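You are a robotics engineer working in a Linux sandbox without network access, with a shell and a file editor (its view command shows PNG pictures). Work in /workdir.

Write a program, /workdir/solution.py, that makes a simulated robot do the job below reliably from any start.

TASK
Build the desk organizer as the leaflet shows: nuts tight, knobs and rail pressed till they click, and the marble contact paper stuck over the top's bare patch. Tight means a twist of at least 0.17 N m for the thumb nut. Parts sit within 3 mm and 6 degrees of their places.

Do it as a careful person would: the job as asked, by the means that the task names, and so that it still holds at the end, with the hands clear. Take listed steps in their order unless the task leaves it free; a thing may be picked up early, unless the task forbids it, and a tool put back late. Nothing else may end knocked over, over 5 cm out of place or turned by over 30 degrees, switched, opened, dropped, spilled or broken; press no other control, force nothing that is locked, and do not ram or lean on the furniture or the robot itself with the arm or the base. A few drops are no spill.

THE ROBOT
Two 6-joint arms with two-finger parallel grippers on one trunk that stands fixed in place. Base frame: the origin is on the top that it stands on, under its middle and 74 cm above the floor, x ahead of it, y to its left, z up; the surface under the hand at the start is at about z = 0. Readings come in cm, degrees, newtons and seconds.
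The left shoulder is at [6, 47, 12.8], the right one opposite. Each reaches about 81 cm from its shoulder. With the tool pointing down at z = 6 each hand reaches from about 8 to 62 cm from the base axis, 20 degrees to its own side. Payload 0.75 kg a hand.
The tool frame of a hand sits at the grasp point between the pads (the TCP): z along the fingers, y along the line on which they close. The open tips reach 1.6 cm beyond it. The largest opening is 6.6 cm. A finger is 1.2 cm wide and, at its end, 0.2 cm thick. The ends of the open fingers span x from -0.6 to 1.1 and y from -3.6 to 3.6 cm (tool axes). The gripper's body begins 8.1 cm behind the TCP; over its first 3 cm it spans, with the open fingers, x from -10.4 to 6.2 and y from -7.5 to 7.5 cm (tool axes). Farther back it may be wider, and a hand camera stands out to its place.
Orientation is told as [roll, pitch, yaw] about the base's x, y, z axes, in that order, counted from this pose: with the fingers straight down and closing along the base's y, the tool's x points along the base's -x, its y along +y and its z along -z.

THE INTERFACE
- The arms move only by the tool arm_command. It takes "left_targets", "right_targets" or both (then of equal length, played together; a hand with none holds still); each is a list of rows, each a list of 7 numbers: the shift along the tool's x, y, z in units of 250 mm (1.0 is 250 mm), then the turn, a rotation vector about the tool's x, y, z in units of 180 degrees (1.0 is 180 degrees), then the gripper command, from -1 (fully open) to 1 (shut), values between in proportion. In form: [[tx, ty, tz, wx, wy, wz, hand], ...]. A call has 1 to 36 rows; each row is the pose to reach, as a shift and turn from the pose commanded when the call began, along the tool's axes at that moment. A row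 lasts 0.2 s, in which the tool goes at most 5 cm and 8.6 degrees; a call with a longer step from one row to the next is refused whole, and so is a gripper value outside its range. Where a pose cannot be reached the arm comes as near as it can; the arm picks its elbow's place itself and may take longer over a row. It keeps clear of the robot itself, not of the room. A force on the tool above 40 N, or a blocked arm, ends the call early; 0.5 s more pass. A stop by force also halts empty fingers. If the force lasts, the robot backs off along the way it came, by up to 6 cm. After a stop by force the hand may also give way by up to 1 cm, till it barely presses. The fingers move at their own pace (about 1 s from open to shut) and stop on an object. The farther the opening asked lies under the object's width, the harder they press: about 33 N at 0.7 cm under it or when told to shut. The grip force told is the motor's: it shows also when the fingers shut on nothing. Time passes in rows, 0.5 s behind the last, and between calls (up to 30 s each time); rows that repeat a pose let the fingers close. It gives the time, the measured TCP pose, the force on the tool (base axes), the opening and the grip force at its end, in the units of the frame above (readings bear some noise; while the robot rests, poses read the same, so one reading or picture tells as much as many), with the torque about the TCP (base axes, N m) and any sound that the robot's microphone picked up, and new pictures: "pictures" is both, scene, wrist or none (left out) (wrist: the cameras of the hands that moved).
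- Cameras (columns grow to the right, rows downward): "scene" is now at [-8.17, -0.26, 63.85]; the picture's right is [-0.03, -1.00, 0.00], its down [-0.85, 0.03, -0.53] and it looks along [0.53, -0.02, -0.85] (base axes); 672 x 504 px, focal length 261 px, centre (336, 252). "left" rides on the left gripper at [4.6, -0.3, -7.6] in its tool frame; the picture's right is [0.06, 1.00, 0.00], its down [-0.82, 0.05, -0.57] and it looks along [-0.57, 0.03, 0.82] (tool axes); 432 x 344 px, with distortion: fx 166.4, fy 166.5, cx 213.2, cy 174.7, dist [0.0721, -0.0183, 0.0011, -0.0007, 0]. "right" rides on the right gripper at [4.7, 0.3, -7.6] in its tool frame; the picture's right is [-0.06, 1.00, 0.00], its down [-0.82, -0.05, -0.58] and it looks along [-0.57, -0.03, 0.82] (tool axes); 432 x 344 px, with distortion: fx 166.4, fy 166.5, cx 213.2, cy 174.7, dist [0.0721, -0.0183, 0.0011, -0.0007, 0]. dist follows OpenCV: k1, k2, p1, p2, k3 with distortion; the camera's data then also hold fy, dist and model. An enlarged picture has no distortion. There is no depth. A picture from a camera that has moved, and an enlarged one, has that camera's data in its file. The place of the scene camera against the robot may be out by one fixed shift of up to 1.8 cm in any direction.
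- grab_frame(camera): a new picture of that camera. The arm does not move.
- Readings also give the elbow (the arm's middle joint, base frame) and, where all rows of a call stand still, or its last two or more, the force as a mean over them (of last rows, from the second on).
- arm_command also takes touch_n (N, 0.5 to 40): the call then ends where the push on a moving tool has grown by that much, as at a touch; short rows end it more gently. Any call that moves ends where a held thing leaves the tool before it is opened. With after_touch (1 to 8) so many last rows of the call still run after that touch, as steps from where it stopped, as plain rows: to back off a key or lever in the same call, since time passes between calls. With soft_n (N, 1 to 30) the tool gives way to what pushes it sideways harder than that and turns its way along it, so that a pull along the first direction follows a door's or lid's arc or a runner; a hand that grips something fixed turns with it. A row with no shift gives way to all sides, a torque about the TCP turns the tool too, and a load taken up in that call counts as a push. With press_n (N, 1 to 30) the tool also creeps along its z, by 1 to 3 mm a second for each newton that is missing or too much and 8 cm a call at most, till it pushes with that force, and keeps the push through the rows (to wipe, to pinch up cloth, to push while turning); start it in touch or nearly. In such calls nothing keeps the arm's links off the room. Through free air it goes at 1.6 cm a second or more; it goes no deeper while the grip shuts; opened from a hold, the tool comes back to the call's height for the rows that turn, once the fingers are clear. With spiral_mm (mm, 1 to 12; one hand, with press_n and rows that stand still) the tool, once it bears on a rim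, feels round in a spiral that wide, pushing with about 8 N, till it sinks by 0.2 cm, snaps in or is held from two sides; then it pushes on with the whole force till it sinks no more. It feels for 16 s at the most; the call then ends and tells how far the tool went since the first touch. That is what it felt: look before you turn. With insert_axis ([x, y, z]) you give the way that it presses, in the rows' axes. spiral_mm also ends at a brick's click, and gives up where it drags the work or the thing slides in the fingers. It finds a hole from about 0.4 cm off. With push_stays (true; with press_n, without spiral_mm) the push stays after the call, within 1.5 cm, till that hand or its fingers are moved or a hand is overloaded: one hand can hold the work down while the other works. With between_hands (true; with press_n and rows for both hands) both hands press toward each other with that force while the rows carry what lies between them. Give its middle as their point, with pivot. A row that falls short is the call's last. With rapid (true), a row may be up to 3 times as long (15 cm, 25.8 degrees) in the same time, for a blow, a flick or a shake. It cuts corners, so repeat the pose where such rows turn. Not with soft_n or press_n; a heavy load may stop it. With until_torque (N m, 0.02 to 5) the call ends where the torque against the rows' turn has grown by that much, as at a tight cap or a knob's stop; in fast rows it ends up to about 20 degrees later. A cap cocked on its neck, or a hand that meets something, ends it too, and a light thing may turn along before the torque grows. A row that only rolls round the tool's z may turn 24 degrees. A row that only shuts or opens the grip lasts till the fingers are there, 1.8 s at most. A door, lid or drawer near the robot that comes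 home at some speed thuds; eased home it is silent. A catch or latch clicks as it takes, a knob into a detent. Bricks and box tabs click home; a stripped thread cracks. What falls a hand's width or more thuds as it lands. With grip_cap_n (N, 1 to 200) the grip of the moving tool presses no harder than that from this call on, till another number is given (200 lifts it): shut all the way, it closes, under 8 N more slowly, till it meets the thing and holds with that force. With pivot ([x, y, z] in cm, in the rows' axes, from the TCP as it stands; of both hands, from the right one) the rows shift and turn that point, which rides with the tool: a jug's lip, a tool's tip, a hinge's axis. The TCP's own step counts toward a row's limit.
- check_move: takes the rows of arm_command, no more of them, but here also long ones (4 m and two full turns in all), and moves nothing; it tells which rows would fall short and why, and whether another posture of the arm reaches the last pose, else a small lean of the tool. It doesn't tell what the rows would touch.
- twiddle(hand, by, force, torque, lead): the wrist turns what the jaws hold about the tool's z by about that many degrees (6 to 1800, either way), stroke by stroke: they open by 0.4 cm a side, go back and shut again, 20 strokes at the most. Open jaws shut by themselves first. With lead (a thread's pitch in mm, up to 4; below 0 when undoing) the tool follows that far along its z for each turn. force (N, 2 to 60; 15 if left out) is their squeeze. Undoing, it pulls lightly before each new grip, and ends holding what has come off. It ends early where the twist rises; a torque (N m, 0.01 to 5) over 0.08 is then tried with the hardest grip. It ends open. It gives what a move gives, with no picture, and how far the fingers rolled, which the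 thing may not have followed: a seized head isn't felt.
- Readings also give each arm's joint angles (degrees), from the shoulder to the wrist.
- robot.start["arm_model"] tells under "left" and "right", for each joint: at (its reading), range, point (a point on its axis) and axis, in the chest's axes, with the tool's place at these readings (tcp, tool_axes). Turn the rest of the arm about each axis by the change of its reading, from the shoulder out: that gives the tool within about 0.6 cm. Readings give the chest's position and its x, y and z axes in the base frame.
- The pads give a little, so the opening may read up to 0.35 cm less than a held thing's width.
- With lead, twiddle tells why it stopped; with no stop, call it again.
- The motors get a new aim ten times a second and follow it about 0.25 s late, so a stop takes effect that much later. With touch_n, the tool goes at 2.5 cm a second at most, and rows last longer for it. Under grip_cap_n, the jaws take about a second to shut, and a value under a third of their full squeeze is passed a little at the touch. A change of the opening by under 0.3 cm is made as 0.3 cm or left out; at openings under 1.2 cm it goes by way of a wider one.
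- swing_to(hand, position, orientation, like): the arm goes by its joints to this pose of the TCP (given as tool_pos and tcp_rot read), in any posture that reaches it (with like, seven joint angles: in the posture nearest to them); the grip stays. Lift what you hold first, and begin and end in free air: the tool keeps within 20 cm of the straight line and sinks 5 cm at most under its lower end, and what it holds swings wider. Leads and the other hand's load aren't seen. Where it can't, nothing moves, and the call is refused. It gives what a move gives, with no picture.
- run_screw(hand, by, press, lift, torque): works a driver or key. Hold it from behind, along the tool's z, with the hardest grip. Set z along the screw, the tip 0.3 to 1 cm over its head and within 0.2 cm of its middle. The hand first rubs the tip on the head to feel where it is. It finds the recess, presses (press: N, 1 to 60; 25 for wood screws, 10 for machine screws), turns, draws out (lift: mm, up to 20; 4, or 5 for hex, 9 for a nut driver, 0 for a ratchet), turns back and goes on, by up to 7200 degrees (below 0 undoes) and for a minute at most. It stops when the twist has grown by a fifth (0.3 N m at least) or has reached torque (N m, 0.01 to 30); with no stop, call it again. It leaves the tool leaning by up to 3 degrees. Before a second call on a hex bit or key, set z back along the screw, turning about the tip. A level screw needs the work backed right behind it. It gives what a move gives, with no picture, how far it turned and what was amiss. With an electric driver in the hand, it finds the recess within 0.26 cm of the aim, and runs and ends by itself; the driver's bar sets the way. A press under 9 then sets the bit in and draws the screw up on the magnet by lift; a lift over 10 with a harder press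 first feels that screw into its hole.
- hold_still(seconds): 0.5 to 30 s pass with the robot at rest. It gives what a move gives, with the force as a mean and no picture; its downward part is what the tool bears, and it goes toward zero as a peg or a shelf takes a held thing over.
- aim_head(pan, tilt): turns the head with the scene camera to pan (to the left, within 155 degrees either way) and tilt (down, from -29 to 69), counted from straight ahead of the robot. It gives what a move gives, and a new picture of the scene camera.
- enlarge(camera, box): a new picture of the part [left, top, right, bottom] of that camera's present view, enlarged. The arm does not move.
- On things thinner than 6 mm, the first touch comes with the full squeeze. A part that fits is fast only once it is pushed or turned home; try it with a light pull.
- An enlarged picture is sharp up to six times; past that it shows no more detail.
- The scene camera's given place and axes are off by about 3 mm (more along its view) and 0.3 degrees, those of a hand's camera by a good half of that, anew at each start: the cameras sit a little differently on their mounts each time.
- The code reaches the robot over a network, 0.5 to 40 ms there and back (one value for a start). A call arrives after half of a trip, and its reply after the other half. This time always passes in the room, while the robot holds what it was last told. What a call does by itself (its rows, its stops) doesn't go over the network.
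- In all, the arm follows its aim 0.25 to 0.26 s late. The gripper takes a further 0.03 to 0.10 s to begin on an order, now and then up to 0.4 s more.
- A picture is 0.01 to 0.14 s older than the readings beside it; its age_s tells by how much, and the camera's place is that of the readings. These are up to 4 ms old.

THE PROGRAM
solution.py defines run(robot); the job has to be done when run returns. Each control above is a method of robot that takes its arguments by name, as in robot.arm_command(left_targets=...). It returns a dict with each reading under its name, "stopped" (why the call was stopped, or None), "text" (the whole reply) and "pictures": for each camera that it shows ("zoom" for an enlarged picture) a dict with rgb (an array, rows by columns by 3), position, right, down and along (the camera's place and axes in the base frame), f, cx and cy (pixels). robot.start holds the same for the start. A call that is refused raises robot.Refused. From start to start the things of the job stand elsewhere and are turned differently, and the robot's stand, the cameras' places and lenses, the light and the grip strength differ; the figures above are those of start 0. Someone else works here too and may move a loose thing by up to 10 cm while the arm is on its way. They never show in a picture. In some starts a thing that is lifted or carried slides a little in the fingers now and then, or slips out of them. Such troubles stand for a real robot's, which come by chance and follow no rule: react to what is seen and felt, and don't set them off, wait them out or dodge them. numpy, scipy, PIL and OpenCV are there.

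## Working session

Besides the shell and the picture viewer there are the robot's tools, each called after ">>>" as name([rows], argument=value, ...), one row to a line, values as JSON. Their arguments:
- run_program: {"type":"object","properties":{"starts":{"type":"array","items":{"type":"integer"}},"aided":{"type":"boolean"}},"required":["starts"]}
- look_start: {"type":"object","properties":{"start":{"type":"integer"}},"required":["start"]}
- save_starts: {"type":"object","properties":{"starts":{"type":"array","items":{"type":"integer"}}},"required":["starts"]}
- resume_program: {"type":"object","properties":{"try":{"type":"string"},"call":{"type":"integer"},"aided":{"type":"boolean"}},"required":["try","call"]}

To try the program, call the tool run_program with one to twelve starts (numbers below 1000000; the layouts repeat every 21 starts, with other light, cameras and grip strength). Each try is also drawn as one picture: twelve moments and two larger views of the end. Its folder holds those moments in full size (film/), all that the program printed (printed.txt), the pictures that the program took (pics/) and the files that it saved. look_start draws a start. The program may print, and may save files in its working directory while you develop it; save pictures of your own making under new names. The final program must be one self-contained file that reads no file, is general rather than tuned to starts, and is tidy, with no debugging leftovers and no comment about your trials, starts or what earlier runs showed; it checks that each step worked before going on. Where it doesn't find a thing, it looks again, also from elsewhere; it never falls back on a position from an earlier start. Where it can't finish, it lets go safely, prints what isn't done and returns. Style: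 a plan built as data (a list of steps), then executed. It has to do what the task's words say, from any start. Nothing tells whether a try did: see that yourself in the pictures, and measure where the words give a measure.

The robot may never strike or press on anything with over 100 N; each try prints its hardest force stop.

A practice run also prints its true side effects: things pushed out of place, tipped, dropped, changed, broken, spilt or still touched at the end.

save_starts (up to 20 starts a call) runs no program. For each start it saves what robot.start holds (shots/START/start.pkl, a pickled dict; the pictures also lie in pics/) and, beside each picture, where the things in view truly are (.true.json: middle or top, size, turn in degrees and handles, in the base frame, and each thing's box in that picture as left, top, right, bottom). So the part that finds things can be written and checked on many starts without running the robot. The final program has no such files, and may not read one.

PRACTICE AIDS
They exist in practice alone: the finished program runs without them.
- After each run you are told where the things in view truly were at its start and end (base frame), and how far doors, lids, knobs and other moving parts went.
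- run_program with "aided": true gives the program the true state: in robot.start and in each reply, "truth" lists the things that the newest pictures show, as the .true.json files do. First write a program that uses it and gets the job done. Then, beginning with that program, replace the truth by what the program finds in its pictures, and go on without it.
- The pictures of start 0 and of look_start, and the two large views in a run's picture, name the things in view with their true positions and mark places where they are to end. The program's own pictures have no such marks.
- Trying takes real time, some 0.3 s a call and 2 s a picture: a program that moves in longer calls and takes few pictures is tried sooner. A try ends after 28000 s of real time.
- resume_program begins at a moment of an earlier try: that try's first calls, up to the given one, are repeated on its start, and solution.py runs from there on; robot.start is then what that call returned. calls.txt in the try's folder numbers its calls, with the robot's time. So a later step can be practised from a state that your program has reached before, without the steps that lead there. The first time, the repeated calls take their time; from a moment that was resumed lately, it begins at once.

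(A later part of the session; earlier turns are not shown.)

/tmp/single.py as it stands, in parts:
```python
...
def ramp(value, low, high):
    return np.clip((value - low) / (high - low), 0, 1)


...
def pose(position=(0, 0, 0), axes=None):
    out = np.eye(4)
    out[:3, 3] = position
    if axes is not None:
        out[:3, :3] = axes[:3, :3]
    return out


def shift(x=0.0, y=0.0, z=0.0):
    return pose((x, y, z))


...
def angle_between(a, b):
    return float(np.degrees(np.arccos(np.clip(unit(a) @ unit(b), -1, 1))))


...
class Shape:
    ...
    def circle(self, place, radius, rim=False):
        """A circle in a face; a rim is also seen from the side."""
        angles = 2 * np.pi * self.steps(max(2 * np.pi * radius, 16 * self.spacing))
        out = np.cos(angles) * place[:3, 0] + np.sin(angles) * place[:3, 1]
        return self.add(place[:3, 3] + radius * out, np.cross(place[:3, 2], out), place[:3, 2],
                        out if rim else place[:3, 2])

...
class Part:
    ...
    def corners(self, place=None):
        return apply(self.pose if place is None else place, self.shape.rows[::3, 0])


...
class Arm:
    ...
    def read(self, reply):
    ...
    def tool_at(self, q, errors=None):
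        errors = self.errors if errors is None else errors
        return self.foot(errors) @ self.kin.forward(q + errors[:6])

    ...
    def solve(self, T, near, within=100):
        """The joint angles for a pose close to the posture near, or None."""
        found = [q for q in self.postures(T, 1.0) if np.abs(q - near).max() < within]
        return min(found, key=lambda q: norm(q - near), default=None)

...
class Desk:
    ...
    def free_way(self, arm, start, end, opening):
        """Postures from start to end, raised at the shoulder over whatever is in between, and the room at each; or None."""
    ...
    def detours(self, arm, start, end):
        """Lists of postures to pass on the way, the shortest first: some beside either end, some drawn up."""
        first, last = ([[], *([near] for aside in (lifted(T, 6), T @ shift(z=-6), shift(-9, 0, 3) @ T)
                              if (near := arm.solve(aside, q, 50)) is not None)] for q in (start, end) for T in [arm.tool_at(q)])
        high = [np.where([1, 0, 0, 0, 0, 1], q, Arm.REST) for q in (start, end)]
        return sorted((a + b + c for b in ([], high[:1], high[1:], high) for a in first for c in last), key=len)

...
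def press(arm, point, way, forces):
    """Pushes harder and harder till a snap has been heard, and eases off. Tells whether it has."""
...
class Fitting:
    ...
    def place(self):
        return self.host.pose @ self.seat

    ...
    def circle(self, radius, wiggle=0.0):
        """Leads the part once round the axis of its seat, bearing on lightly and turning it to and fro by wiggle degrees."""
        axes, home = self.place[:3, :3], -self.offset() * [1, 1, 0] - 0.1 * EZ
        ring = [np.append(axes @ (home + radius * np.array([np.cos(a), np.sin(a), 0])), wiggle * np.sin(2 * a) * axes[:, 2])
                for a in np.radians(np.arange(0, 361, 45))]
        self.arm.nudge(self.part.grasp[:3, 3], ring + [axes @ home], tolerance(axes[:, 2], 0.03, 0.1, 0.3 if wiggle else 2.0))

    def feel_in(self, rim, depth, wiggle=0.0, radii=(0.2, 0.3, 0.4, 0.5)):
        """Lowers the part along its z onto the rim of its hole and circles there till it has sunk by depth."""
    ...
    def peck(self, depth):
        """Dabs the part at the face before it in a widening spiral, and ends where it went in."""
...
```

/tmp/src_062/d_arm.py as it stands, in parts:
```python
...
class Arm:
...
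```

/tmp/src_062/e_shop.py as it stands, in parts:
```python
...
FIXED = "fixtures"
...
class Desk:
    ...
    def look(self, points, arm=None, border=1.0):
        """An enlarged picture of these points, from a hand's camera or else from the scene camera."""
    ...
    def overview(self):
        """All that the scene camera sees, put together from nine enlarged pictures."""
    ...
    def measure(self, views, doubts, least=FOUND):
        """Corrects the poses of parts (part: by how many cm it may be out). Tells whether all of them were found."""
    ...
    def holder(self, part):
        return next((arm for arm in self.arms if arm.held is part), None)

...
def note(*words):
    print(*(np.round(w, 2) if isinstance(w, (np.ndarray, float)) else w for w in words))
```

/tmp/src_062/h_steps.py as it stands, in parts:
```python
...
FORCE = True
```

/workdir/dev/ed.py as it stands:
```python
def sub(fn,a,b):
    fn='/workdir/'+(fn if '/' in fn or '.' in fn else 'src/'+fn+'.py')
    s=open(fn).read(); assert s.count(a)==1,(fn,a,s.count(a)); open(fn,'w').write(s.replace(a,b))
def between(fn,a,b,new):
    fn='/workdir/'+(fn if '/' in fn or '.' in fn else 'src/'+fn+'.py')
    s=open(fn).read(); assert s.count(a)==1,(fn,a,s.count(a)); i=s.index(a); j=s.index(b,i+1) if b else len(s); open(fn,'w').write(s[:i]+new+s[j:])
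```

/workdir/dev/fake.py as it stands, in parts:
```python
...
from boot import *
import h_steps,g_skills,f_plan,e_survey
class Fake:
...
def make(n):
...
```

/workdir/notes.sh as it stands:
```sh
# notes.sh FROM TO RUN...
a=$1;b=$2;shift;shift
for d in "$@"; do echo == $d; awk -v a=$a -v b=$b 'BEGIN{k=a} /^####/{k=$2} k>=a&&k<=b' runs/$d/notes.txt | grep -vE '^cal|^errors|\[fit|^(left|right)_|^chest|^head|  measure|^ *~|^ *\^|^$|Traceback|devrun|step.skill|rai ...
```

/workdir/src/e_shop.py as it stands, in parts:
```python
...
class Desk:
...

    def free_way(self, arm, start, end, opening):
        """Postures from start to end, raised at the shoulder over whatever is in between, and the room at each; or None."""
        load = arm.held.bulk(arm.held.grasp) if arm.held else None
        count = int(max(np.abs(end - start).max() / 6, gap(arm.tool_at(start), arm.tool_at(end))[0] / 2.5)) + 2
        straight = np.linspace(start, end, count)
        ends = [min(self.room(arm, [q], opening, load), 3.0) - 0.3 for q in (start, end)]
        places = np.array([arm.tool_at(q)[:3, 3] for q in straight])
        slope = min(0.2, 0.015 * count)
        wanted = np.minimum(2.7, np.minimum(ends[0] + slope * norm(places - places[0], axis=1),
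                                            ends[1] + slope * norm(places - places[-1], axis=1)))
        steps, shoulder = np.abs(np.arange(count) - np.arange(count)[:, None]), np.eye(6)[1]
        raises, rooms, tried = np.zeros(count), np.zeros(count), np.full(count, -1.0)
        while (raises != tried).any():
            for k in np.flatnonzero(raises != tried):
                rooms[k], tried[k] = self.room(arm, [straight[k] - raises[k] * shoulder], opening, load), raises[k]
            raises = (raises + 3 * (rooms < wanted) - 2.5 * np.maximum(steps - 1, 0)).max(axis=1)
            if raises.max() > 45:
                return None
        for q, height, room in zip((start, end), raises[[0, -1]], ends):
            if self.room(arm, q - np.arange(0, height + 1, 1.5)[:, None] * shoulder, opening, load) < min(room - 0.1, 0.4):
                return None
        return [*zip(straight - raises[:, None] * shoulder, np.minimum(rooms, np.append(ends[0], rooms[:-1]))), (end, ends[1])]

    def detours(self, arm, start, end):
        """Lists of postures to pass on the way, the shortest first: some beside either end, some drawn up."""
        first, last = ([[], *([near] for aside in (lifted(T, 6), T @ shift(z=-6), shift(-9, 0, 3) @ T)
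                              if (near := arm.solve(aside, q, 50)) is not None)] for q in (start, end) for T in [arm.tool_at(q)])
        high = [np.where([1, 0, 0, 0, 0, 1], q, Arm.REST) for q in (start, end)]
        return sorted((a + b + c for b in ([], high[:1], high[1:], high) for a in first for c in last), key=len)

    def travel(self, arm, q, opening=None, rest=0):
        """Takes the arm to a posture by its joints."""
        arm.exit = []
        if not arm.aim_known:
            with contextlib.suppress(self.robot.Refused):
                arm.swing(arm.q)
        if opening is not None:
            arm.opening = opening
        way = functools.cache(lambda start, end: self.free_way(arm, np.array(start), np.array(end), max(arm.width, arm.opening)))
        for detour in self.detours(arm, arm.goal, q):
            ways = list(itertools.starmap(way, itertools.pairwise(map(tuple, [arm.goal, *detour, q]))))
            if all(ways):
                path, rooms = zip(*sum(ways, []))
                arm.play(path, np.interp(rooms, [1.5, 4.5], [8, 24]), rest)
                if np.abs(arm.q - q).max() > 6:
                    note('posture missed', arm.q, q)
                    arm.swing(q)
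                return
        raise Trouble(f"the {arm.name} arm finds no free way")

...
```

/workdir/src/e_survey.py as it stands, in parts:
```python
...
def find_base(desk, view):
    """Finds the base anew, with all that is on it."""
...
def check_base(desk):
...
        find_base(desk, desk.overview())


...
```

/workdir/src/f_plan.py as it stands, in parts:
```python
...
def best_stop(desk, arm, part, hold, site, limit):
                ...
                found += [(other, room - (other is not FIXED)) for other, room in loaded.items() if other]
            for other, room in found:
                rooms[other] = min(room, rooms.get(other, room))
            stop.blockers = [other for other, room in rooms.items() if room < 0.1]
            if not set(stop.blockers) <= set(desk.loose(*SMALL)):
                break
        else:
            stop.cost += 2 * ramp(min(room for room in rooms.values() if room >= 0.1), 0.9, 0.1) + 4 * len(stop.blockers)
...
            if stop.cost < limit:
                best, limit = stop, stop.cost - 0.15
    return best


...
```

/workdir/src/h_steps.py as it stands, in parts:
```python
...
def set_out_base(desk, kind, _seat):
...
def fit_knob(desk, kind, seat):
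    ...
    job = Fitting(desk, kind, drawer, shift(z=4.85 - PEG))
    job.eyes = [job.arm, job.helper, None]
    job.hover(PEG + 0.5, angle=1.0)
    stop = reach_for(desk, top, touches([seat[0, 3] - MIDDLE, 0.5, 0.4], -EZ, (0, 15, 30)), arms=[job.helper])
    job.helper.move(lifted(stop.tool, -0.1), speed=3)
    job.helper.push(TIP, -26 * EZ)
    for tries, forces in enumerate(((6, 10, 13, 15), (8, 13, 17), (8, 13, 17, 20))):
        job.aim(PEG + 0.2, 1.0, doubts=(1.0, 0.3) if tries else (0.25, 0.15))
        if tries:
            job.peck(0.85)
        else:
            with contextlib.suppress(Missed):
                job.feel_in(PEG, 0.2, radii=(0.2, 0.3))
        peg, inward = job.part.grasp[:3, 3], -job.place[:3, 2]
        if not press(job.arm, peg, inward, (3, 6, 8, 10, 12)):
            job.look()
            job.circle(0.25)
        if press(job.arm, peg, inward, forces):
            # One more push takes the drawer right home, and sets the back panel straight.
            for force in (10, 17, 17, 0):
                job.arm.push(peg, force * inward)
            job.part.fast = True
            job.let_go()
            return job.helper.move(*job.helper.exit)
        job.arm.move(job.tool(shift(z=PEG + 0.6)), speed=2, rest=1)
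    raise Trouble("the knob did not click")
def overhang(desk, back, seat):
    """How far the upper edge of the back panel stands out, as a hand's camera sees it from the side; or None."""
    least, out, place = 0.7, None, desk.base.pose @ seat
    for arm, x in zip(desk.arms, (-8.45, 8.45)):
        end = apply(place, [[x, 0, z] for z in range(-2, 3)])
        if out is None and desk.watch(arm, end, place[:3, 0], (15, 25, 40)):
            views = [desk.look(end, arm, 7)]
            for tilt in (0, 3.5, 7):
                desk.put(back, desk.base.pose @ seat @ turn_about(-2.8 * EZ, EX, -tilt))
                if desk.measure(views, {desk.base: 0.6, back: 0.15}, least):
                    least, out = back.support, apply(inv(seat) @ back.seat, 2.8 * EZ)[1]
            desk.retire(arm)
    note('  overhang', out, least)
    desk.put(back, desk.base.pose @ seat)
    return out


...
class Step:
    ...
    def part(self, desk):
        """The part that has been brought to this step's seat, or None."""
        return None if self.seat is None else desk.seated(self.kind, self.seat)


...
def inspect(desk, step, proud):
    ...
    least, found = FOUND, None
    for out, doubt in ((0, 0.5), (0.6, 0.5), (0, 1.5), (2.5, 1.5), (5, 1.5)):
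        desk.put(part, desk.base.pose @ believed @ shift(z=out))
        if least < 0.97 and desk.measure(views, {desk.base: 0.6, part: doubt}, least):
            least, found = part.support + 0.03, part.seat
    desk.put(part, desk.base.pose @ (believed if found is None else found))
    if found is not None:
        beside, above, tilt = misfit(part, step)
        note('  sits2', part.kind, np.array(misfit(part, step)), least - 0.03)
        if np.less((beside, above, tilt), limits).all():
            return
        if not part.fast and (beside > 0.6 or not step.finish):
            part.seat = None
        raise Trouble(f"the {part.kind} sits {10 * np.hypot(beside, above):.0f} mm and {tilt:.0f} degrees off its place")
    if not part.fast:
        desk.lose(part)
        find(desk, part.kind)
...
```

```bash
cd /workdir/dev; cat > /tmp/e.py <<'EOF'
from ed import *
sub('h_steps',' and not (FORCE and depth == 0.1)','')
sub('h_steps','\nFORCE = True','')
sub('e_survey','''    if not desk.measure([desk.look(desk.base.corners(), border=2.5)], {desk.base: 1.0}, 0.72) and not desk.holder(desk.base):
        find_base(desk, desk.overview())
''','''    base, dropped = desk.base, desk.base.pose[2, 3] > 0.5
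    if not desk.holder(base) and (dropped or not desk.measure([desk.look(base.corners(), border=2.5)], {base: 1.0}, 0.72)):
        find_base(desk, desk.overview())
''')
sub('f_plan','''            stop.cost += 6 * ramp(rooms[FIXED], 2.0, 0.1) ** 2
''','''            stop.cost += 6 * ramp(rooms[FIXED], 2.0, 0.1) ** 2 + 4 * site.beside * ramp(rooms[None], 5.0, 0.1) ** 2
''')
EOF
python3 - < /tmp/e.py; sed -n 135,199p ../src/e_shop.py; cat > /tmp/t2.py <<'EOF'
import sys;sys.path.insert(0,'/workdir/dev')
from fake import *
n=int(sys.argv[1])
desk=make(n)
for m in (e_shop,g_skills,h_steps,f_plan,e_survey): m.note=lambda *a:None
op=Arm.play
def play(s,path,*a,**k):
    if s.held is desk.base:
        Ts=[s.tool_at(q) for q in path];print(n,'carry',len(path),'z',round(max(T[2,3] for T in Ts)),'tilt',round(max(angle_between((T@s.held.grasp)[:3,2],EZ) for T in Ts)),Ts[0][:3,3].round(),Ts[-1][:3,3].round(),np.round(path[0][5]),np.round(path[-1][5])) if len(path)>9 else 0
    return op(s,path,*a,**k)
Arm.play=play
set_out_base(desk,'base',None)
EOF
RUN=062_start122/s1 python3 /tmp/t2.py 17 2>&1 | tail; sed -n 1,34p ../src/e_shop.py | grep -v '^$' | cut -c1-170
```

```text
    def freedom(self, part, doubt, first, rides):
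        """A part's pose as a function of the fitted numbers, their spread, and the spans over which to try them."""
        own, holder, before, base = slice(first, first + 6), self.holder(part), part.pose, self.base.pose
        swing = min(np.degrees(1.3 * doubt / np.ptp(part.shape.rows[:, 0], axis=0).max()), 25)
        if holder:
            pad, swing = holder.tool @ pose(PAD), max(swing, 7 * doubt)
            rest = inv(pad) @ before
            # Seen end-on, the tilt of a knob cannot be told.
            swing = 0.4 if part.kind == "knob" and rest[0, 2] > 0.3 else swing
            return (lambda x: pad @ twist(x[own]) @ rest, [doubt / 2, 0.05, doubt / 2, 0.7, swing, 0.7],
                    {first: doubt, first + 2: doubt, first + 4: swing})
        loose = [doubt, 6 * doubt, 6 * doubt] if part.leaning else [0.05, 1, 1] if part.kind in PANELS else [0.02] * 3
        loose = loose if part.seat is None else [doubt / 2, *[min(5 * doubt, 3)] * 2]
        turns = {} if looks_round(part.kind, before) else {first + 5: swing}
        return (lambda x: nudged(base, rides * x[:6]) @ inv(base) @ nudged(before, x[own]),
                [doubt, doubt, *loose, swing if turns else 0.01], {first: doubt, first + 1: doubt} | turns)

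    def measure(self, views, doubts, least=FOUND):
        """Corrects the poses of parts (part: by how many cm it may be out). Tells whether all of them were found."""
        RECORD(self, views, doubts)
        roofs = [top for top in self.of_kind("top") if top.seat is not None and self.base in doubts and top not in doubts]
        doubts = dict.fromkeys([self.base] * (self.base in doubts) + roofs, 0.06) | doubts
        places, spans, groups, spread = {}, {}, {}, []
        for k, (part, doubt) in enumerate(doubts.items()):
            rides = part.seat is not None and self.base in doubts
            places[part], own_spread, spans[part] = self.freedom(part, doubt, 6 * k, rides)
            spread += own_spread
            groups[part] = [Sighting(view, part.shape, places[part], lambda x, n=n, view=view: view.pose @ twist(x[n:n + 6]),
                                     self.blocks(part), COLOURS.get(part.kind),
                                     [*range(6 * rides), *range(6 * k, 6 * k + 6), *range(n, n + 6)])
                            for n, view in zip(itertools.count(6 * len(doubts), 6), views)]
        for view in views:
            spread += [0.01] * 3 + [0.03] * 3 if view is views[0] else [0.07] * 3 + [0.15] * 3
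        sightings, x = sum(groups.values(), []), np.zeros(len(spread))
        for roof in roofs:
            groups[roof] = groups[self.base] = groups[roof] + groups[self.base]
        for part, doubt in doubts.items():
            if doubt > 0.3:
                x = scan(groups[part], x, spans[part], doubt)
        x, _ = fit(sightings, spread, (0.4, 0.2, 0.1), x)
        SHOW(sightings, x)
        for part, group in groups.items():
            part.count, part.support = sum(sighting.count for sighting in group), support(group)
        found = [part for part in doubts if part.support > least]
        for k, part in enumerate(doubts):
            note('  measure', part.kind, support(groups[part]), [s.count for s in groups[part]], x[6 * k:6 * k + 6])
        for part in found:
            self.put(part, places[part](x))
        return len(found) == len(doubts)

    def holder(self, part):
        return next((arm for arm in self.arms if arm.held is part), None)

    def put(self, part, place):
        """Notes that a part is at this pose."""
        part.pose = place = twist(twist_of(place))
        if self.holder(part):
            part.grasp = inv(self.holder(part).tool) @ place
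        elif part is self.base:
            self.set_base(place)
        elif part.seat is not None:
            part.seat = inv(self.base.pose) @ place

    # -- calibration --

17 carry 36 z 41 tilt 36 [18. 12. 34.] [30. -3. 11.] 83.0 -115.0
from d_arm import *
# ----------------------------------------------------------------------------
# The desk as the program knows it: cameras, calibration, parts, and free ways between them.
# ----------------------------------------------------------------------------
FOUND = 0.62
FIXED = "fixtures"
SPOTS = np.array(list(itertools.product(np.arange(8, 57, 1.5), np.arange(-49.5, 36, 1.5), [0.0])))
DESK_TOP = (shift(z=-50.35), [200, 200, 50])
NEXT_TABLE = (shift(y=-160.5), [200, 100, 50])
# The arms keep off the sill, the wall and the things on the next table. These boxes count from the bag.
SURROUNDINGS = [(shift(45, 0, 65), [20, 200, 50]), (shift(50, 0, 0), [20, 200, 15]), (shift(5, -142, 0), [28, 20, 8])]
def distances(points, places, halves, radii=0.0):
    """For each box, how far the nearest of the points is outside it."""
    places, halves = np.asarray(places), np.asarray(halves)
    over = np.abs(places[:, :3, :3].transpose(0, 2, 1) @ (points.T - places[:, :3, 3:])) - halves[..., None]
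    return (norm(np.maximum(over, 0), axis=1) + np.minimum(over.max(axis=1), 0) - radii).min(axis=1)
def on_desk(x):
    return np.array([x[0], x[1], 0, 0, 0, x[2]])
def nudged(T, six):
    """A pose shifted and turned about its own origin, in the desk's axes."""
    return pose(T[:3, 3] + six[:3], rotation(six[3:]) @ T[:3, :3])
class Desk:
    SCENE_SPREAD = np.array([1.1, 1.1, 1.1, 0.3, 0.3, 0.3])
```

```bash
cd /workdir; sed -n 96,145p src/h_steps.py; sed -n 192,233p src/h_steps.py; for r in 106 110 112 119; do sh notes.sh 12 12 062_start$r | grep -v "keeper\|TRUE" | cut -c1-150 | head -14; done
```

```text
def fit_wall(desk, kind, seat):
    """Dips one corner into the slot, draws it against the slot's side and then its end, and lowers the other corner."""
    job = Fitting(desk, kind, desk.base, seat)
    arm, half = job.arm, SHAPES[kind].boxes[0][1]
    signs = np.array([-1 if apply(job.stop.hold.tool, PAD)[0] > 0.5 else 1, np.sign(job.stop.spin[1, 1]), 1])
    corner = half * signs * [1, 1, -1]

    def tipped(x, y, z, lean, dip):
        return (pose(signs * [x, y, z + SLOT_DEPTH]) @ turn_about(corner, EY, signs[0] * dip)
                @ turn_about(corner, EX, -signs[1] * lean))

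    def lower(moves):
        """Makes these moves, and gives how high each end then is over the slot's floor."""
        for move in moves:
            arm.move(job.tool(move), speed=2)
            note('    way', (job.offset(corner) - SLOT_DEPTH * EZ) * signs)
        if job.offset(corner)[2] < SLOT_DEPTH / 2:
            desk.put(job.part, job.part.pose @ twist(twist_of(inv(job.part.pose) @ job.place) * [0, 0, 1, 0, 1, 0]))
        job.look(0.25, least=0.8)
        note('  down', job.offset(corner) * signs, job.offset(corner * [-1, 1, 1]) * signs)
        return [job.offset(half * [k, 0, -1])[2] for k in (-1, 1)]

    # The long back panel turns level in the fingers as it goes down, so there the hand keeps some of its dip.
    # It is left leaning a little towards the uprights, since nothing would keep it from sagging the other way.
    dip, (inset, slide, kept, rest) = 4, (-0.3, 0.5, 0.0, 0.0) if kind == "upright" else (-0.2, 0.55, 2.0, -1.5)
    arm.move(job.tool(tipped(-0.45, inset, 1.5, WALL_LEAN, dip)), rest=1)
    job.watch(job.part.corners(shift(z=0.8)), job.place[:3, 1])
    for beyond, farther in ((0.3, 0.0), (0.45, 0.3), (0.2, -0.1), (0.35, 0.5)):
        for doubt, height in ((1.3, 0.5), (0.3, 0.2)):
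            job.look(doubt)
            job.line_up(tipped(-0.45, inset, height, WALL_LEAN, dip), 0.08, point=corner)
        job.line_up(tipped(-0.45, inset, -0.22, WALL_LEAN, dip), 0.15, 1.5, corner)
        note('    way', 'dipped', (job.offset(corner) - SLOT_DEPTH * EZ) * signs)
        way = [(-0.45, beyond, -0.5, WALL_LEAN, dip)] * 2 + [(-0.45, 0.15, -0.6 + 0.03 * kept, 1, dip)]
        way += [(slide + farther, 0, -0.5 - 0.07 * kept, 0, dip), (slide + farther, 0, -0.6 - 0.1 * kept, 0, (dip + kept) / 2)]
        way += [(x, 0, z - 0.2 * kept, rest, kept) for x, z in ((0.3, -0.8), (0.1, -0.95), (0.1, -0.7))]
        ends = lower([tipped(*point) for point in way])
        if min(ends) < 0.35 < max(ends):
            # One end rides on the deck, so the other is drawn against its own end of the slot.
            low = np.sign(ends[0] - ends[1])
            ends = lower([shift(0.55 * low - job.offset()[0], 0, -0.1) @ inv(job.place) @ job.part.pose,
                          *(shift(x * low) @ tipped(0, 0, z, rest, 0) @ turn(EY, -low * kept / 2)
                            for x, z in ((0.4, -0.7), (0.1, -0.9), (0, -0.7)))])
        if max(ends) < 0.35:
            return job.let_go()
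        TRUTH(desk, kind)
        arm.move(lifted(arm.tool, 1.5), job.tool(tipped(-0.45, inset, 1.0, WALL_LEAN, dip)), rest=1, speed=4)
    raise Trouble(f"the {kind} does not go into its slot")


def regrip(arm, middle, angle):
    """Takes hold of a nut anew, with the wrist rolled to this angle."""
    if arm.width < 2.1:
        raise Trouble("the fingers came off the nut")
    arm.grip(NUT_HOLD.opening)
    arm.roll(angle - arm.rolled)
    arm.settle(frame(middle, -EZ, arm.tool[:3, 1]), np.zeros(3), tolerance(EZ, 0.1, 0.15, 1.5), 3)
    if arm.grip(0.0) < 2.1:
        raise Trouble("the fingers missed the nut")


def wind(arm, strokes):
    """Turns the nut between the fingers clockwise, in short bites once it resists. Tells whether it came up tight."""
    middle, free, bites = arm.tool[:3, 3].copy(), [ROLL_FRICTION] * 5, []
    for _ in range(strokes):
        regrip(arm, middle, 90 * (len(bites) % 2) - 160)
        middle[2] = max(middle[2] - 0.07, ROOF + NUT_HOLD.tool[2, 3] - 0.05)
        if bites:
            middle[:2] = arm.tool[:2, 3]
        while arm.rolled < 125:
            torque = arm.roll(21 if bites and bites[-1] > 1.5 * TIGHT else 39.5)[arm.name + "_torque"][2]
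            friction = min(np.median(free), 1.25 * ROLL_FRICTION)
            if torque > friction + 0.7 * TIGHT:
                bites.append(torque - friction)
                note('  bite', arm.name, arm.rolled, np.median(free), bites[-1], arm.width, arm.tool[:3, 3] - middle, arm.heard)
                break
            free = [*free, torque][:13]
        if np.greater(bites, 1.15 * TIGHT).sum() >= (6 if len(bites) < 16 else 3):
            return True
    return False


def start_nut(desk, kind, seat):
    """Sets a nut on its stud and runs it most of the way down; one nut tightened alone would lever the top up."""
    job = Fitting(desk, kind, desk.base, seat)
    job.hover(STUD_TOP - ROOF + 0.2, border=5)
    job.feel_in(STUD_TOP - ROOF, 0.3)
    job.release(shift(z=0.2))
    wind(job.arm, 5)
    job.let_go(shift(z=0.2))


== 062_start106
#### 12 start the right nut call 492 t 638.7 real 1537 cpu 172
leg nut False right 3.83 .61 [11.6 -10.11 146.75 1.86 61.29 -2.77] [77.35 21.26 103.72 3.36 73.13 2.19] []
 gripped nut 2.35 [.05 .01 .17 .02 .52 -.03]
leg nut True right .22 .0 [77.95 11.66 116.94 2.29 54.54 3.29] [59.4 26.07 78.17 2.28 78.92 -.14] []
 gripped nut 2.35 [. .01 .14 . .14 .01]
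 seen [-.2 .1 2.02 .05 2.36 .41]
 lined [-.02 -.02 -.1 -.14 .03 -.09]
 seen [-.04 -.02 1.12 -.16 .55 .02]
 lined [.02 -. .03 -.03 -.35 -.04]
 feel [.1 -.01 1.01]
 feel [.04 .06 1.01]
 feel [.16 -.21 1.03]
 feel [-. -.2 1.]
== 062_start110
#### 12 start the right nut call 493 t 654.2 real 1695 cpu 205
leg nut True right 1.71 .0 [42.22 -4.98 139.24 -3.43 46.23 -137.43] [58.49 18.13 91.25 -3.35 71.21 -1.19] []
 gripped nut 2.36 [-.12 -.03 .1 .08 -.46 .05]
 seen [-.29 .09 2.11 -.13 4.73 .06]
 lined [.07 -.03 -.02 .04 -.58 -.38]
 seen [.08 -.04 1.19 -.04 -1.69 -.38]
 lined [.03 -.03 .06 .07 -1.62 .04]
 feel [.17 -.04 1.05]
 feel [.12 -.06 1.04]
 feel [.11 -.25 1.04]
 feel [.08 .11 1.01]
 job.feel_in(STUD_TOP - ROOF, .3)
 raise Missed(f"the {self.part.kind} did not find its way in")
== 062_start112
#### 12 start the right nut call 458 t 586.1 real 1501 cpu 163
 tried nut .31 [10.39 -18.97 2.] [('knob', .0), ('nut', .0)]
 tried nut .31 [13.41 -19.67 2.] [('knob', .0), ('nut', .0)]
 tried nut .3 [18.29 -20.6 2.] [('knob', .0), ('nut', .0)]
 tried nut .27 [42.54 -35.84 2.] [('knob', .04)]
 tried nut .99 [49. -27.27 2.] [('nut', .76)]
leg nut True right .53 .0 [24.49 30.88 85.19 .13 63.26 -122.73] [59.6 19.95 87.95 .09 71.52 3.32] []
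 gripped nut 2.34 [.09 -.02 -.01 -.52 -.08 -.03]
 seen [.03 -.09 2.13 -.14 3.25 -.09]
 lined [.02 -.05 -.01 -.11 -.36 .13]
 seen [.05 -.03 1.19 -.16 -.34 .08]
 lined [-.07 .02 -.01 -.15 -.24 .08]
 feel [.16 .02 1.04]
== 062_start119
#### 12 start the right nut call 503 t 625.1 real 1671 cpu 198
leg nut True right .26 .0 [23.87 -8.01 142.48 -4.3 45.47 -6.92] [61.25 19.86 88.17 -4.2 71.99 -1.17] []
 gripped nut 2.33 [.06 .03 .1 -.13 .5 .17]
 seen [-. .23 2.15 .11 2.35 -.01]
 lined [-.21 .01 -.08 .53 -.12 .13]
 seen [-.3 .02 1.2 .69 1.21 .18]
 lined [.01 .12 -.03 1.17 -.28 -.11]
 feel [.1 .14 1.06]
 feel [.11 .1 1.07]
 feel [-.09 -.28 1.03]
 feel [.09 -.08 .88]
 job.feel_in(STUD_TOP - ROOF, .3)
 raise Missed(f"the {self.part.kind} did not find its way in")
```

```bash
cd /workdir; sh notes.sh 5 9 062_start109 | grep -v "keeper\|    way\|lined\|seen\|raise\|inspect(\|tried" | cut -c1-160 | head -70; echo; for r in runs/06[12]_*; do echo -n "${r#runs/}: "; grep -c "the back sits" $r/notes.txt; done | grep -v ": 0" | tr '\n' ' '
```

```text
== 062_start109
#### 5 fit the back panel call 252 t 370.6 real 1183 cpu 156
leg back True left 2.2 .0 [51.58 5.61 116.57 -1.16 57.77 -16.4] [59.75 38.18 63.97 -1.96 77.68 163.41] []
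 pick(desk, part, take)
 confirm(desk, part, arm)
d_arm.Trouble: the back is not where it was
 TRUE back [-30.4 1.75 3.6] yaw 5 tilt 3 [.8, 6.4]
gone {'back'}
leg back True left 2.7 .0 [52.08 -9.6 135.07 -1.52 53.43 159.33] [59.75 38.19 63.94 -1.96 77.69 163.41] []
 gripped back .28 [-.02 . .13 -.45 -.16 -.24]
 way dipped [-.54 -.13 -.07]
 way [-.53 -.01 -.43]
 way [-.52 -. -.44]
 way [-.38 .08 -.82]
 way [.23 .17 -.65]
 way [.36 .23 -.92]
 way [.41 .17 -.76]
 way [.41 .18 -.58]
 way [.24 .14 -.66]
 down [.4 .06 .14] [.4 .13 -.03]
 sits back [.06 -.13 7.37] .98
 sits2 back [.07 -.09 7.4] .99
d_arm.Trouble: the back sits 1 mm and 7 degrees off its place
 TRUE back [-3.56 4.89 3.8] yaw 0 tilt 0 [1.0, 6.6]
leg back True left .13 .11 [56.55 30.76 78.57 8.29 58.13 -23.69] [58.22 29.77 79.98 3.31 55.82 -20.75] []
 gripped back .29 [.12 .18 .14 -.31 .14 .13]
 way dipped [-.59 -.16 -.28]
 way [-.58 -.06 -.5]
 way [-.57 -.05 -.51]
 way [-.36 .06 -.69]
 way [.27 .14 -.72]
 way [.46 .15 -.88]
 way [.48 .11 -.93]
 way [.43 .13 -.89]
 way [.31 .11 -.94]
 down [.28 -. -.03] [.28 -.05 -.02]
 sits back [.05 -.12 7.4] .98
 sits2 back [.09 -.07 8.01] .98
d_arm.Trouble: the back sits 1 mm and 8 degrees off its place
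 TRUE back [-3.46 4.86 3.8] yaw 0 tilt 0 [1.0, 6.6]
leg back True right .24 .0 [51.87 34.95 69.56 6. 79.39 -57.] [53.12 31.96 74.43 2.78 73.59 -54.87] []
 gripped back .29 [.07 -.07 .22 .21 .52 .3]
 way dipped [-.5 -.18 -.26]
 way [-.3 .06 -.16]
 way [-.3 .06 -.16]
 way [-.31 .09 -.55]
 way [.44 .15 -.48]
 way [.7 .04 -.61]
 way [.58 -.03 -.83]
 way [.58 -.03 -.73]
 way [.21 . -.82]
 down [.42 -. .6] [.43 -.03 .03]
 way [-.1 -.1 .02]
 way [-.23 -.1 -.47]
 way [-.22 -.04 -.7]
 way [-.19 -. -.72]
 down [-.03 -. -.02] [-.03 -.02 .15]
 sits back [.29 -.16 5.89] .97
 TRUE back [-3.49 4.76 3.8] yaw 0 tilt 4 [1.0, 6.6]
#### 6 check the left upright call 444 t 573.5 real 1559 cpu 208
 sits upright [.04 -.02 .44] .96
 TRUE upright [-3.43 -.43 3.8] yaw 90 tilt 0 [1.0, 6.6]
 TRUE upright [-11.48 -.34 3.8] yaw -90 tilt 0 [1.0, 6.6]
 TRUE upright [4.55 -.39 3.8] yaw -90 tilt 0 [1.0, 6.6]
#### 7 check the middle upright call 453 t 573.5 real 1571 cpu 210
 sits upright [.15 -.16 .31] .98
 TRUE upright [-3.43 -.43 3.8] yaw 90 tilt 0 [1.0, 6.6]
 TRUE upright [-11.48 -.34 3.8] yaw -90 tilt 0 [1.0, 6.6]
 TRUE upright [4.55 -.39 3.8] yaw -90 tilt 0 [1.0, 6.6]
#### 8 check the right upright call 462 t 573.5 real 1582 cpu 211

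062_start109: 7 062_start116: 1 
```

```bash
cd /workdir; sh notes.sh 18 18 062_start111 | grep "press\|TRUE" | cut -c1-140 | head -12; grep -h "overhang" runs/062_*/notes.txt | awk '{printf "%s/%s ", $2,$3}'
```

```text
#### 18 press the left knob in call 1103 t 1375.2 real 3178 cpu 347
 press 3 [25.9 2.84 4.71] [-2.6, -.3, -1.9] 
 press 6 [26.06 2.87 4.69] [-3.1, 9.8, -1.4] 
 press 8 [26.22 2.85 4.67] [-6.7, 9.5, -1.5] 
 press 10 [26.37 2.83 4.65] [-8.2, 5.0, -2.0] heard: snap
 TRUE knob [-18.8 10.9 1.3] yaw 6 tilt 0 [.0, 2.6]
 TRUE knob [-7.3 -5.7 4.] yaw 173 tilt 90 [3.1, 4.9]
0.26/0.94 0.26/0.94 0.09/0.91 0.2/0.93 0.23/0.94 0.24/0.94 0.21/0.92 0.08/0.94 0.21/0.94 0.22/0.94 0.06/0.93 0.05/0.94 0.18/0.94 0.04/0.93 0.07/0.91 0.07/0.88 0.24/0.91 0.22/0.93 0.04/0.94 0.16/0.94 
```

```bash
cd /workdir/dev; cat > /tmp/e.py <<'EOF'
from ed import *
sub('e_shop','def free_way(self, arm, start, end, opening):','def free_way(self, arm, start, end, opening, most):')
sub('e_shop','raised at the shoulder over whatever is in between, and the room at each; or None."""','raised at the shoulder by so many degrees at most, and the room at each; or None."""')
sub('e_shop','if raises.max() > 45:','if raises.max() > most:')
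sub('e_shop','some beside either end, some drawn up."""','beside either end, drawn up, or for turning on the spot."""')
sub('e_shop','''        return sorted((a + b + c for b in ([], high[:1], high[1:], high) for a in first for c in last), key=len)
''','''        spots = [[np.append(near[:5], q[5]) for q in (start, end)] for x, y in itertools.product((0, 6), (0, 9, -9))
                 if arm.held is self.base and (near := arm.solve(shift(x, y, 10) @ arm.tool_at(end), end)) is not None]
        return sorted(spots + [a + b + c for b in ([], high[:1], high[1:], high) for a in first for c in last], key=len)
''')
sub('e_shop','''        way = functools.cache(lambda start, end: self.free_way(arm, np.array(start), np.array(end), max(arm.width, arm.opening)))
        for detour in self.detours(arm, arm.goal, q):
            ways = list(itertools.starmap(way, itertools.pairwise(map(tuple, [arm.goal, *detour, q]))))
''','''        way = functools.cache(lambda ends, most: self.free_way(arm, *map(np.array, ends), max(arm.width, arm.opening), most))
        # The base hangs by one stud, so it is kept as level as may be.
        for most, detour in itertools.product((15, 25, 45) if arm.held is self.base else (45,), self.detours(arm, arm.goal, q)):
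            ways = [way(ends, most) for ends in itertools.pairwise(map(tuple, [arm.goal, *detour, q]))]
''')
sub('h_steps','job.feel_in(STUD_TOP - ROOF, 0.3)','job.feel_in(STUD_TOP - ROOF, 0.3, radii=(0.2, 0.3, 0.12, 0.4, 0.25, 0.5))')
sub('h_steps','''        note('  sits2', part.kind''','''        if part.kind == "back" and tilt > limits[2] and (out := overhang(desk, part, step.seat)) is not None:
            tilt = abs(np.degrees(out / 5.6) + 3)
        note('  sits2', part.kind''')
sub('h_steps','''    least, out, place = 0.7, None, desk.base.pose @ seat
''','''    least, out, place, believed = 0.7, None, desk.base.pose @ seat, back.seat
''')
sub('h_steps','''    desk.put(back, desk.base.pose @ seat)
    return out''','''    desk.put(back, desk.base.pose @ believed)
    return out''')
between('h_steps','''        if tries:
            job.peck(0.85)''','''        if press(job.arm, peg, inward, forces):''','''        with contextlib.suppress(Missed, OutOfReach):
            if tries:
                job.peck(0.85)
            else:
                job.feel_in(PEG, 0.2, radii=(0.2, 0.3))
        peg, inward = job.part.grasp[:3, 3], -job.place[:3, 2]
        if not press(job.arm, peg, inward, (3, 6, 8, 10, 12)):
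            with contextlib.suppress(Trouble):
                job.look()
                job.circle(0.25)
''')
EOF
python3 - < /tmp/e.py; awk '/^def fit_knob/,/^def overhang/' ../src/h_steps.py | sed -n 9,32p; grep -n "free_way" ../src/*.py; cat ed.py; RUN=062_start122/s1 timeout 100 python3 /tmp/t2.py 17 2>&1 | tail -3 &  RUN=061_start101/s1 timeout 100 python3 /tmp/t2.py 17 2>&1 | tail -3; wait
```

```text
    job.helper.push(TIP, -26 * EZ)
    for tries, forces in enumerate(((6, 10, 13, 15), (8, 13, 17), (8, 13, 17, 20))):
        job.aim(PEG + 0.2, 1.0, doubts=(1.0, 0.3) if tries else (0.25, 0.15))
        with contextlib.suppress(Missed, OutOfReach):
            if tries:
                job.peck(0.85)
            else:
                job.feel_in(PEG, 0.2, radii=(0.2, 0.3))
        peg, inward = job.part.grasp[:3, 3], -job.place[:3, 2]
        if not press(job.arm, peg, inward, (3, 6, 8, 10, 12)):
            with contextlib.suppress(Trouble):
                job.look()
                job.circle(0.25)
        if press(job.arm, peg, inward, forces):
            # One more push takes the drawer right home, and sets the back panel straight.
            for force in (10, 17, 17, 0):
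                job.arm.push(peg, force * inward)
            job.part.fast = True
            job.let_go()
            return job.helper.move(*job.helper.exit)
        job.arm.move(job.tool(shift(z=PEG + 0.6)), speed=2, rest=1)
    raise Trouble("the knob did not click")


../src/e_shop.py:339:    def free_way(self, arm, start, end, opening, most):
../src/e_shop.py:379:        way = functools.cache(lambda ends, most: self.free_way(arm, *map(np.array, ends), max(arm.width, arm.opening), most))
def sub(fn,a,b):
    fn='/workdir/'+(fn if '/' in fn or '.' in fn else 'src/'+fn+'.py')
    s=open(fn).read(); assert s.count(a)==1,(fn,a,s.count(a)); open(fn,'w').write(s.replace(a,b))
def between(fn,a,b,new):
    fn='/workdir/'+(fn if '/' in fn or '.' in fn else 'src/'+fn+'.py')
    s=open(fn).read(); assert s.count(a)==1,(fn,a,s.count(a)); i=s.index(a); j=s.index(b,i+1) if b else len(s); open(fn,'w').write(s[:i]+new+s[j:])
17 carry 52 z 30 tilt 14 [20.  7. 11.] [30. -3. 11.] 83.0 -115.0
17 carry 50 z 23 tilt 5 [20.  7. 11.] [27. -3. 11.] 83.0 -113.0
```

```bash
cd /workdir; rm -rf runs/05*/rec runs/060*/rec runs/061*/rec & cat dev/devrun.py | cut -c1-200; cat stub.py; cat dev/build.py; cd dev; (timeout 200 python3 fake.py 1 | grep -v keeper | cut -c1-600 &  timeout 200 python3 fake.py 17 | grep -v keeper | cut -c1-600; wait)
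```

```text
from boot import *
import h_steps,g_skills,io,contextlib
def failed(desk,step,e):
    print(step.name,'FAILED',str(e)[:110],'call',desk.robot.n);e_shop.note('FAILED '+traceback.format_exc(limit=-3))
    snap(desk,desk.base.corners(),[None],'fail',8)
    show_truth(desk,step.kind)
h_steps.SNAP=snap;h_steps.TRUTH=show_truth;h_steps.FAILED=failed
def dev_run(robot,resume=None,first=0,last=99,skip=(),fix=None):
    desk=load(robot,resume) if resume else Desk(Proxy(robot))
    if fix: fix(desk)
    t0=time.time()
    for k,step in enumerate(h_steps.PLAN):
        if k<first or k>last or k in skip: continue
        with contextlib.redirect_stdout(io.StringIO()): save(desk,f's{k}')
        e_shop.note(f'#### {k} {step.name} call {desk.robot.n} t {desk.robot.t} real {time.time()-t0:.0f} cpu {time.process_time():.0f}')
        flaw=h_steps.attempt(desk,step)
        show_truth(desk,step.kind,rel=step.kind!='base')
        if flaw: print('NOT DONE',k,step.name)
        if flaw and not step.part(desk) or os.path.exists('/workdir/STOP'):
            h_steps.empty_hands(desk);break
    save(desk,'end');print('real',round(time.time()-t0),'cpu',round(time.process_time()))
import sys;sys.path.insert(0,'/workdir/dev')
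from devrun import *
def run(robot): dev_run(robot)
"""Concatenates src/ into one file. usage: build.py [out]"""
import re,glob,sys,ast
HEAD='''"""Builds the desk organizer of the leaflet with two arms.

The parts are found, and lined up with their seats, by fitting their outlines to the edges in the cameras' pictures.
PLAN, near the end, lists the steps. run() works through them, checks each one, and tries it again where it failed.
"""

'''
out=[]
for fn in sorted(glob.glob('/workdir/src/*.py')):
    s=open(fn).read()
    s=re.sub(r'^from [a-h]_\w+ import \*\n+','',s,flags=re.M)
    s=re.sub(r'^def (SHOW|SNAP)\(\*_\):\n    pass\n*','',s,flags=re.M)
    s=re.sub(r'^(RECORD = SHOW|TRUTH = FAILED = SNAP)\n*','',s,flags=re.M)
    s=re.sub(r'^def note\(.*\n.*\n*','',s,flags=re.M)
    s=re.sub(r'^ *for k, part in enumerate\(doubts\):\n *note\(.*\n','',s,flags=re.M)
    s=re.sub(r'return note\(.*','return',s)
    s=re.sub(r'^ *(note|SHOW|RECORD|SNAP|TRUTH|FAILED)\(.*\n','',s,flags=re.M)
    s=s.replace('reply = arm.push(point, force * way)','arm.push(point, force * way)')
    out.append(s.strip('\n'))
text=HEAD+'\n\n\n'.join(out)+'\n'
ast.parse(text)
assert not re.search(r'\b(note|SHOW|RECORD|SNAP|TRUTH|FAILED)\(',text)
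open(sys.argv[1] if sys.argv[1:] else '/workdir/solution.py','w').write(text)
print(text.count('\n'),'lines; longest',max(map(len,text.split('\n'))))
1 <23,4,-12:57> <30,4,-90:20> <28,1,-90:20> <28,-2,-90:20> baseR4 PARK:knob [23s] nut*R4 draw*R5 [8s] draw*R5 knobL4 
   !!straighten the back panel: the back panel leans outwards straighten_back:432
 sim 1027 cpu 62
17 <20,-1,102:180> <30,1,-90:42> <30,-2,-90:43> <28,3,-90:22> <32,3,-90:40> <27,0,-90:23> [32s] topL8 PARK:knob topL4 draw*R5 [22s] draw*R7 (L4) [12s] knobR6 
   !!straighten the back panel: the back panel leans outwards straighten_back:432
 sim 1037 cpu 101
```

```bash
cd /workdir; grep -n "SHOW\|RECORD\|def show_truth\|def snap" -A4 dev/boot.py | cut -c1-190 | head -50; python3 dev/build.py /tmp/sol.py; python3 - <<'EOF'
import ast,collections,builtins,symtable
src=open('/tmp/sol.py').read();t=ast.parse(src)
names=[]
for n in t.body:
    if isinstance(n,(ast.FunctionDef,ast.ClassDef)): names.append(n.name)
    if isinstance(n,ast.Assign):
        for x in n.targets: names+=[y.id for y in ast.walk(x) if isinstance(y,ast.Name) and isinstance(y.ctx,ast.Store)]
print('dups',[k for k,v in collections.Counter(names).items() if v>1])
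used=collections.Counter(y.id for y in ast.walk(t) if isinstance(y,ast.Name) and isinstance(y.ctx,ast.Load))
print('unused',[n for n in names if not used[n]])
g={};exec(compile(src,'s','exec'),g)
def walk(s):
    for x in s.get_symbols():
        if x.is_global() and x.is_referenced() and x.get_name() not in g and not hasattr(builtins,x.get_name()): print('undefined',s.get_name(),x.get_name())
    for c in s.get_children(): walk(c)
walk(symtable.symtable(src,'s','exec'))
EOF
```

```text
79:e_shop.SHOW=show
80-def record(desk,views,doubts):
81-    os.makedirs('rec',exist_ok=True);r=desk.robot
82-    for o in (desk,*desk.arms): o.robot=None
83-    keep=desk.scene,desk.lenses;desk.scene=desk.lenses=None
--
89:e_shop.RECORD=record
90-import builtins
91-def quiet(*words):
92-    with open('notes.txt','a') as f: print(*(np.round(w,2) if isinstance(w,(np.ndarray,float)) else w for w in words),file=f)
93-if START>=0:
--
97:def snap(desk,pts,eyes,name,border=2):
98-    os.makedirs('snap',exist_ok=True)
99-    for e in eyes:
100-        v=desk.look(pts,e,border);COUNT[0]+=1
101-        cv2.imwrite(f'snap/{COUNT[0]:03d}_{name}.png',v.rgb[...,::-1]);pickle.dump(v,open(f'snap/{COUNT[0]:03d}_{name}.pkl','wb'))
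102:def show_truth(desk,*kinds,rel=True):
103-    import io,contextlib
104-    b=io.StringIO()
105-    if not desk.robot.truth: return
106-    with contextlib.redirect_stdout(b): truth(desk,*kinds,rel=rel)
2745 lines; longest 139
dups []
unused ['run']
undefined top kind
undefined top shape
undefined top box
undefined top half
undefined top angle
undefined top radius
undefined top height
undefined top low
undefined top high
undefined top x
undefined top h
undefined top bend
undefined top yaw
undefined top side
undefined top leans
undefined top cost
undefined top roll
undefined top foot
undefined top width
undefined top head
undefined top z
undefined top flatter
undefined top dip
undefined top steeper
undefined top out
undefined top k
```

```bash
cd /workdir; sed -n 66,96p dev/boot.py | cut -c1-160; sed -i 's/^e_shop.SHOW=show$/def count(*a): COUNT[0]+=1\ne_shop.SHOW=count if START>=0 else show/' dev/boot.py; rm -f STOP; cp stub.py solution.py; rm -rf /tmp/src_063; cp -r src /tmp/src_063; cd dev; python3 -c "import devrun"
```

```text
def truth(desk,*kinds,rel=True):
    tr=desk.robot.grab_frame(camera='scene')['truth']
    B=[t for t in tr if t['name']=='organizer base'];B=flat_pose(*B[0]['centre'][:2],B[0]['yaw']) if B and rel else np.eye(4)
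    for t in tr:
        if KIND.get(t['name'],'-') in kinds: print('  TRUE',KIND[t['name']],np.round(apply(inv(B),t['centre']),2),'yaw',round(wrap(t['yaw']-yaw_of(B))),'tilt',t
COUNT=[0]
def show(ss,x):
    os.makedirs('fits',exist_ok=True)
    vs=[]
    for s in ss:
        if not any(s.view is v for v in vs): vs.append(s.view)
    for v in vs:
        COUNT[0]+=1;cv2.imwrite(f'fits/{COUNT[0]:03d}.jpg',label(draw([s for s in ss if s.view is v],x,1.5 if v.size[0]<500 else 1),str(COUNT[0])))
e_shop.SHOW=show
def record(desk,views,doubts):
    os.makedirs('rec',exist_ok=True);r=desk.robot
    for o in (desk,*desk.arms): o.robot=None
    keep=desk.scene,desk.lenses;desk.scene=desk.lenses=None
    for v in views: v._log=None
    pickle.dump((desk,views,doubts),open(f'rec/{COUNT[0]+1:03d}.pkl','wb'))
    desk.scene,desk.lenses=keep
    for o in (desk,*desk.arms): o.robot=r
    note('  [fit %d call %d]'%(COUNT[0]+1,r.n))
e_shop.RECORD=record
import builtins
def quiet(*words):
    with open('notes.txt','a') as f: print(*(np.round(w,2) if isinstance(w,(np.ndarray,float)) else w for w in words),file=f)
if START>=0:
    for m in list(sys.modules.values()):
        if getattr(m,'note',None) is e_shop.note and m is not e_shop: m.note=quiet
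    e_shop.note=note=quiet
```

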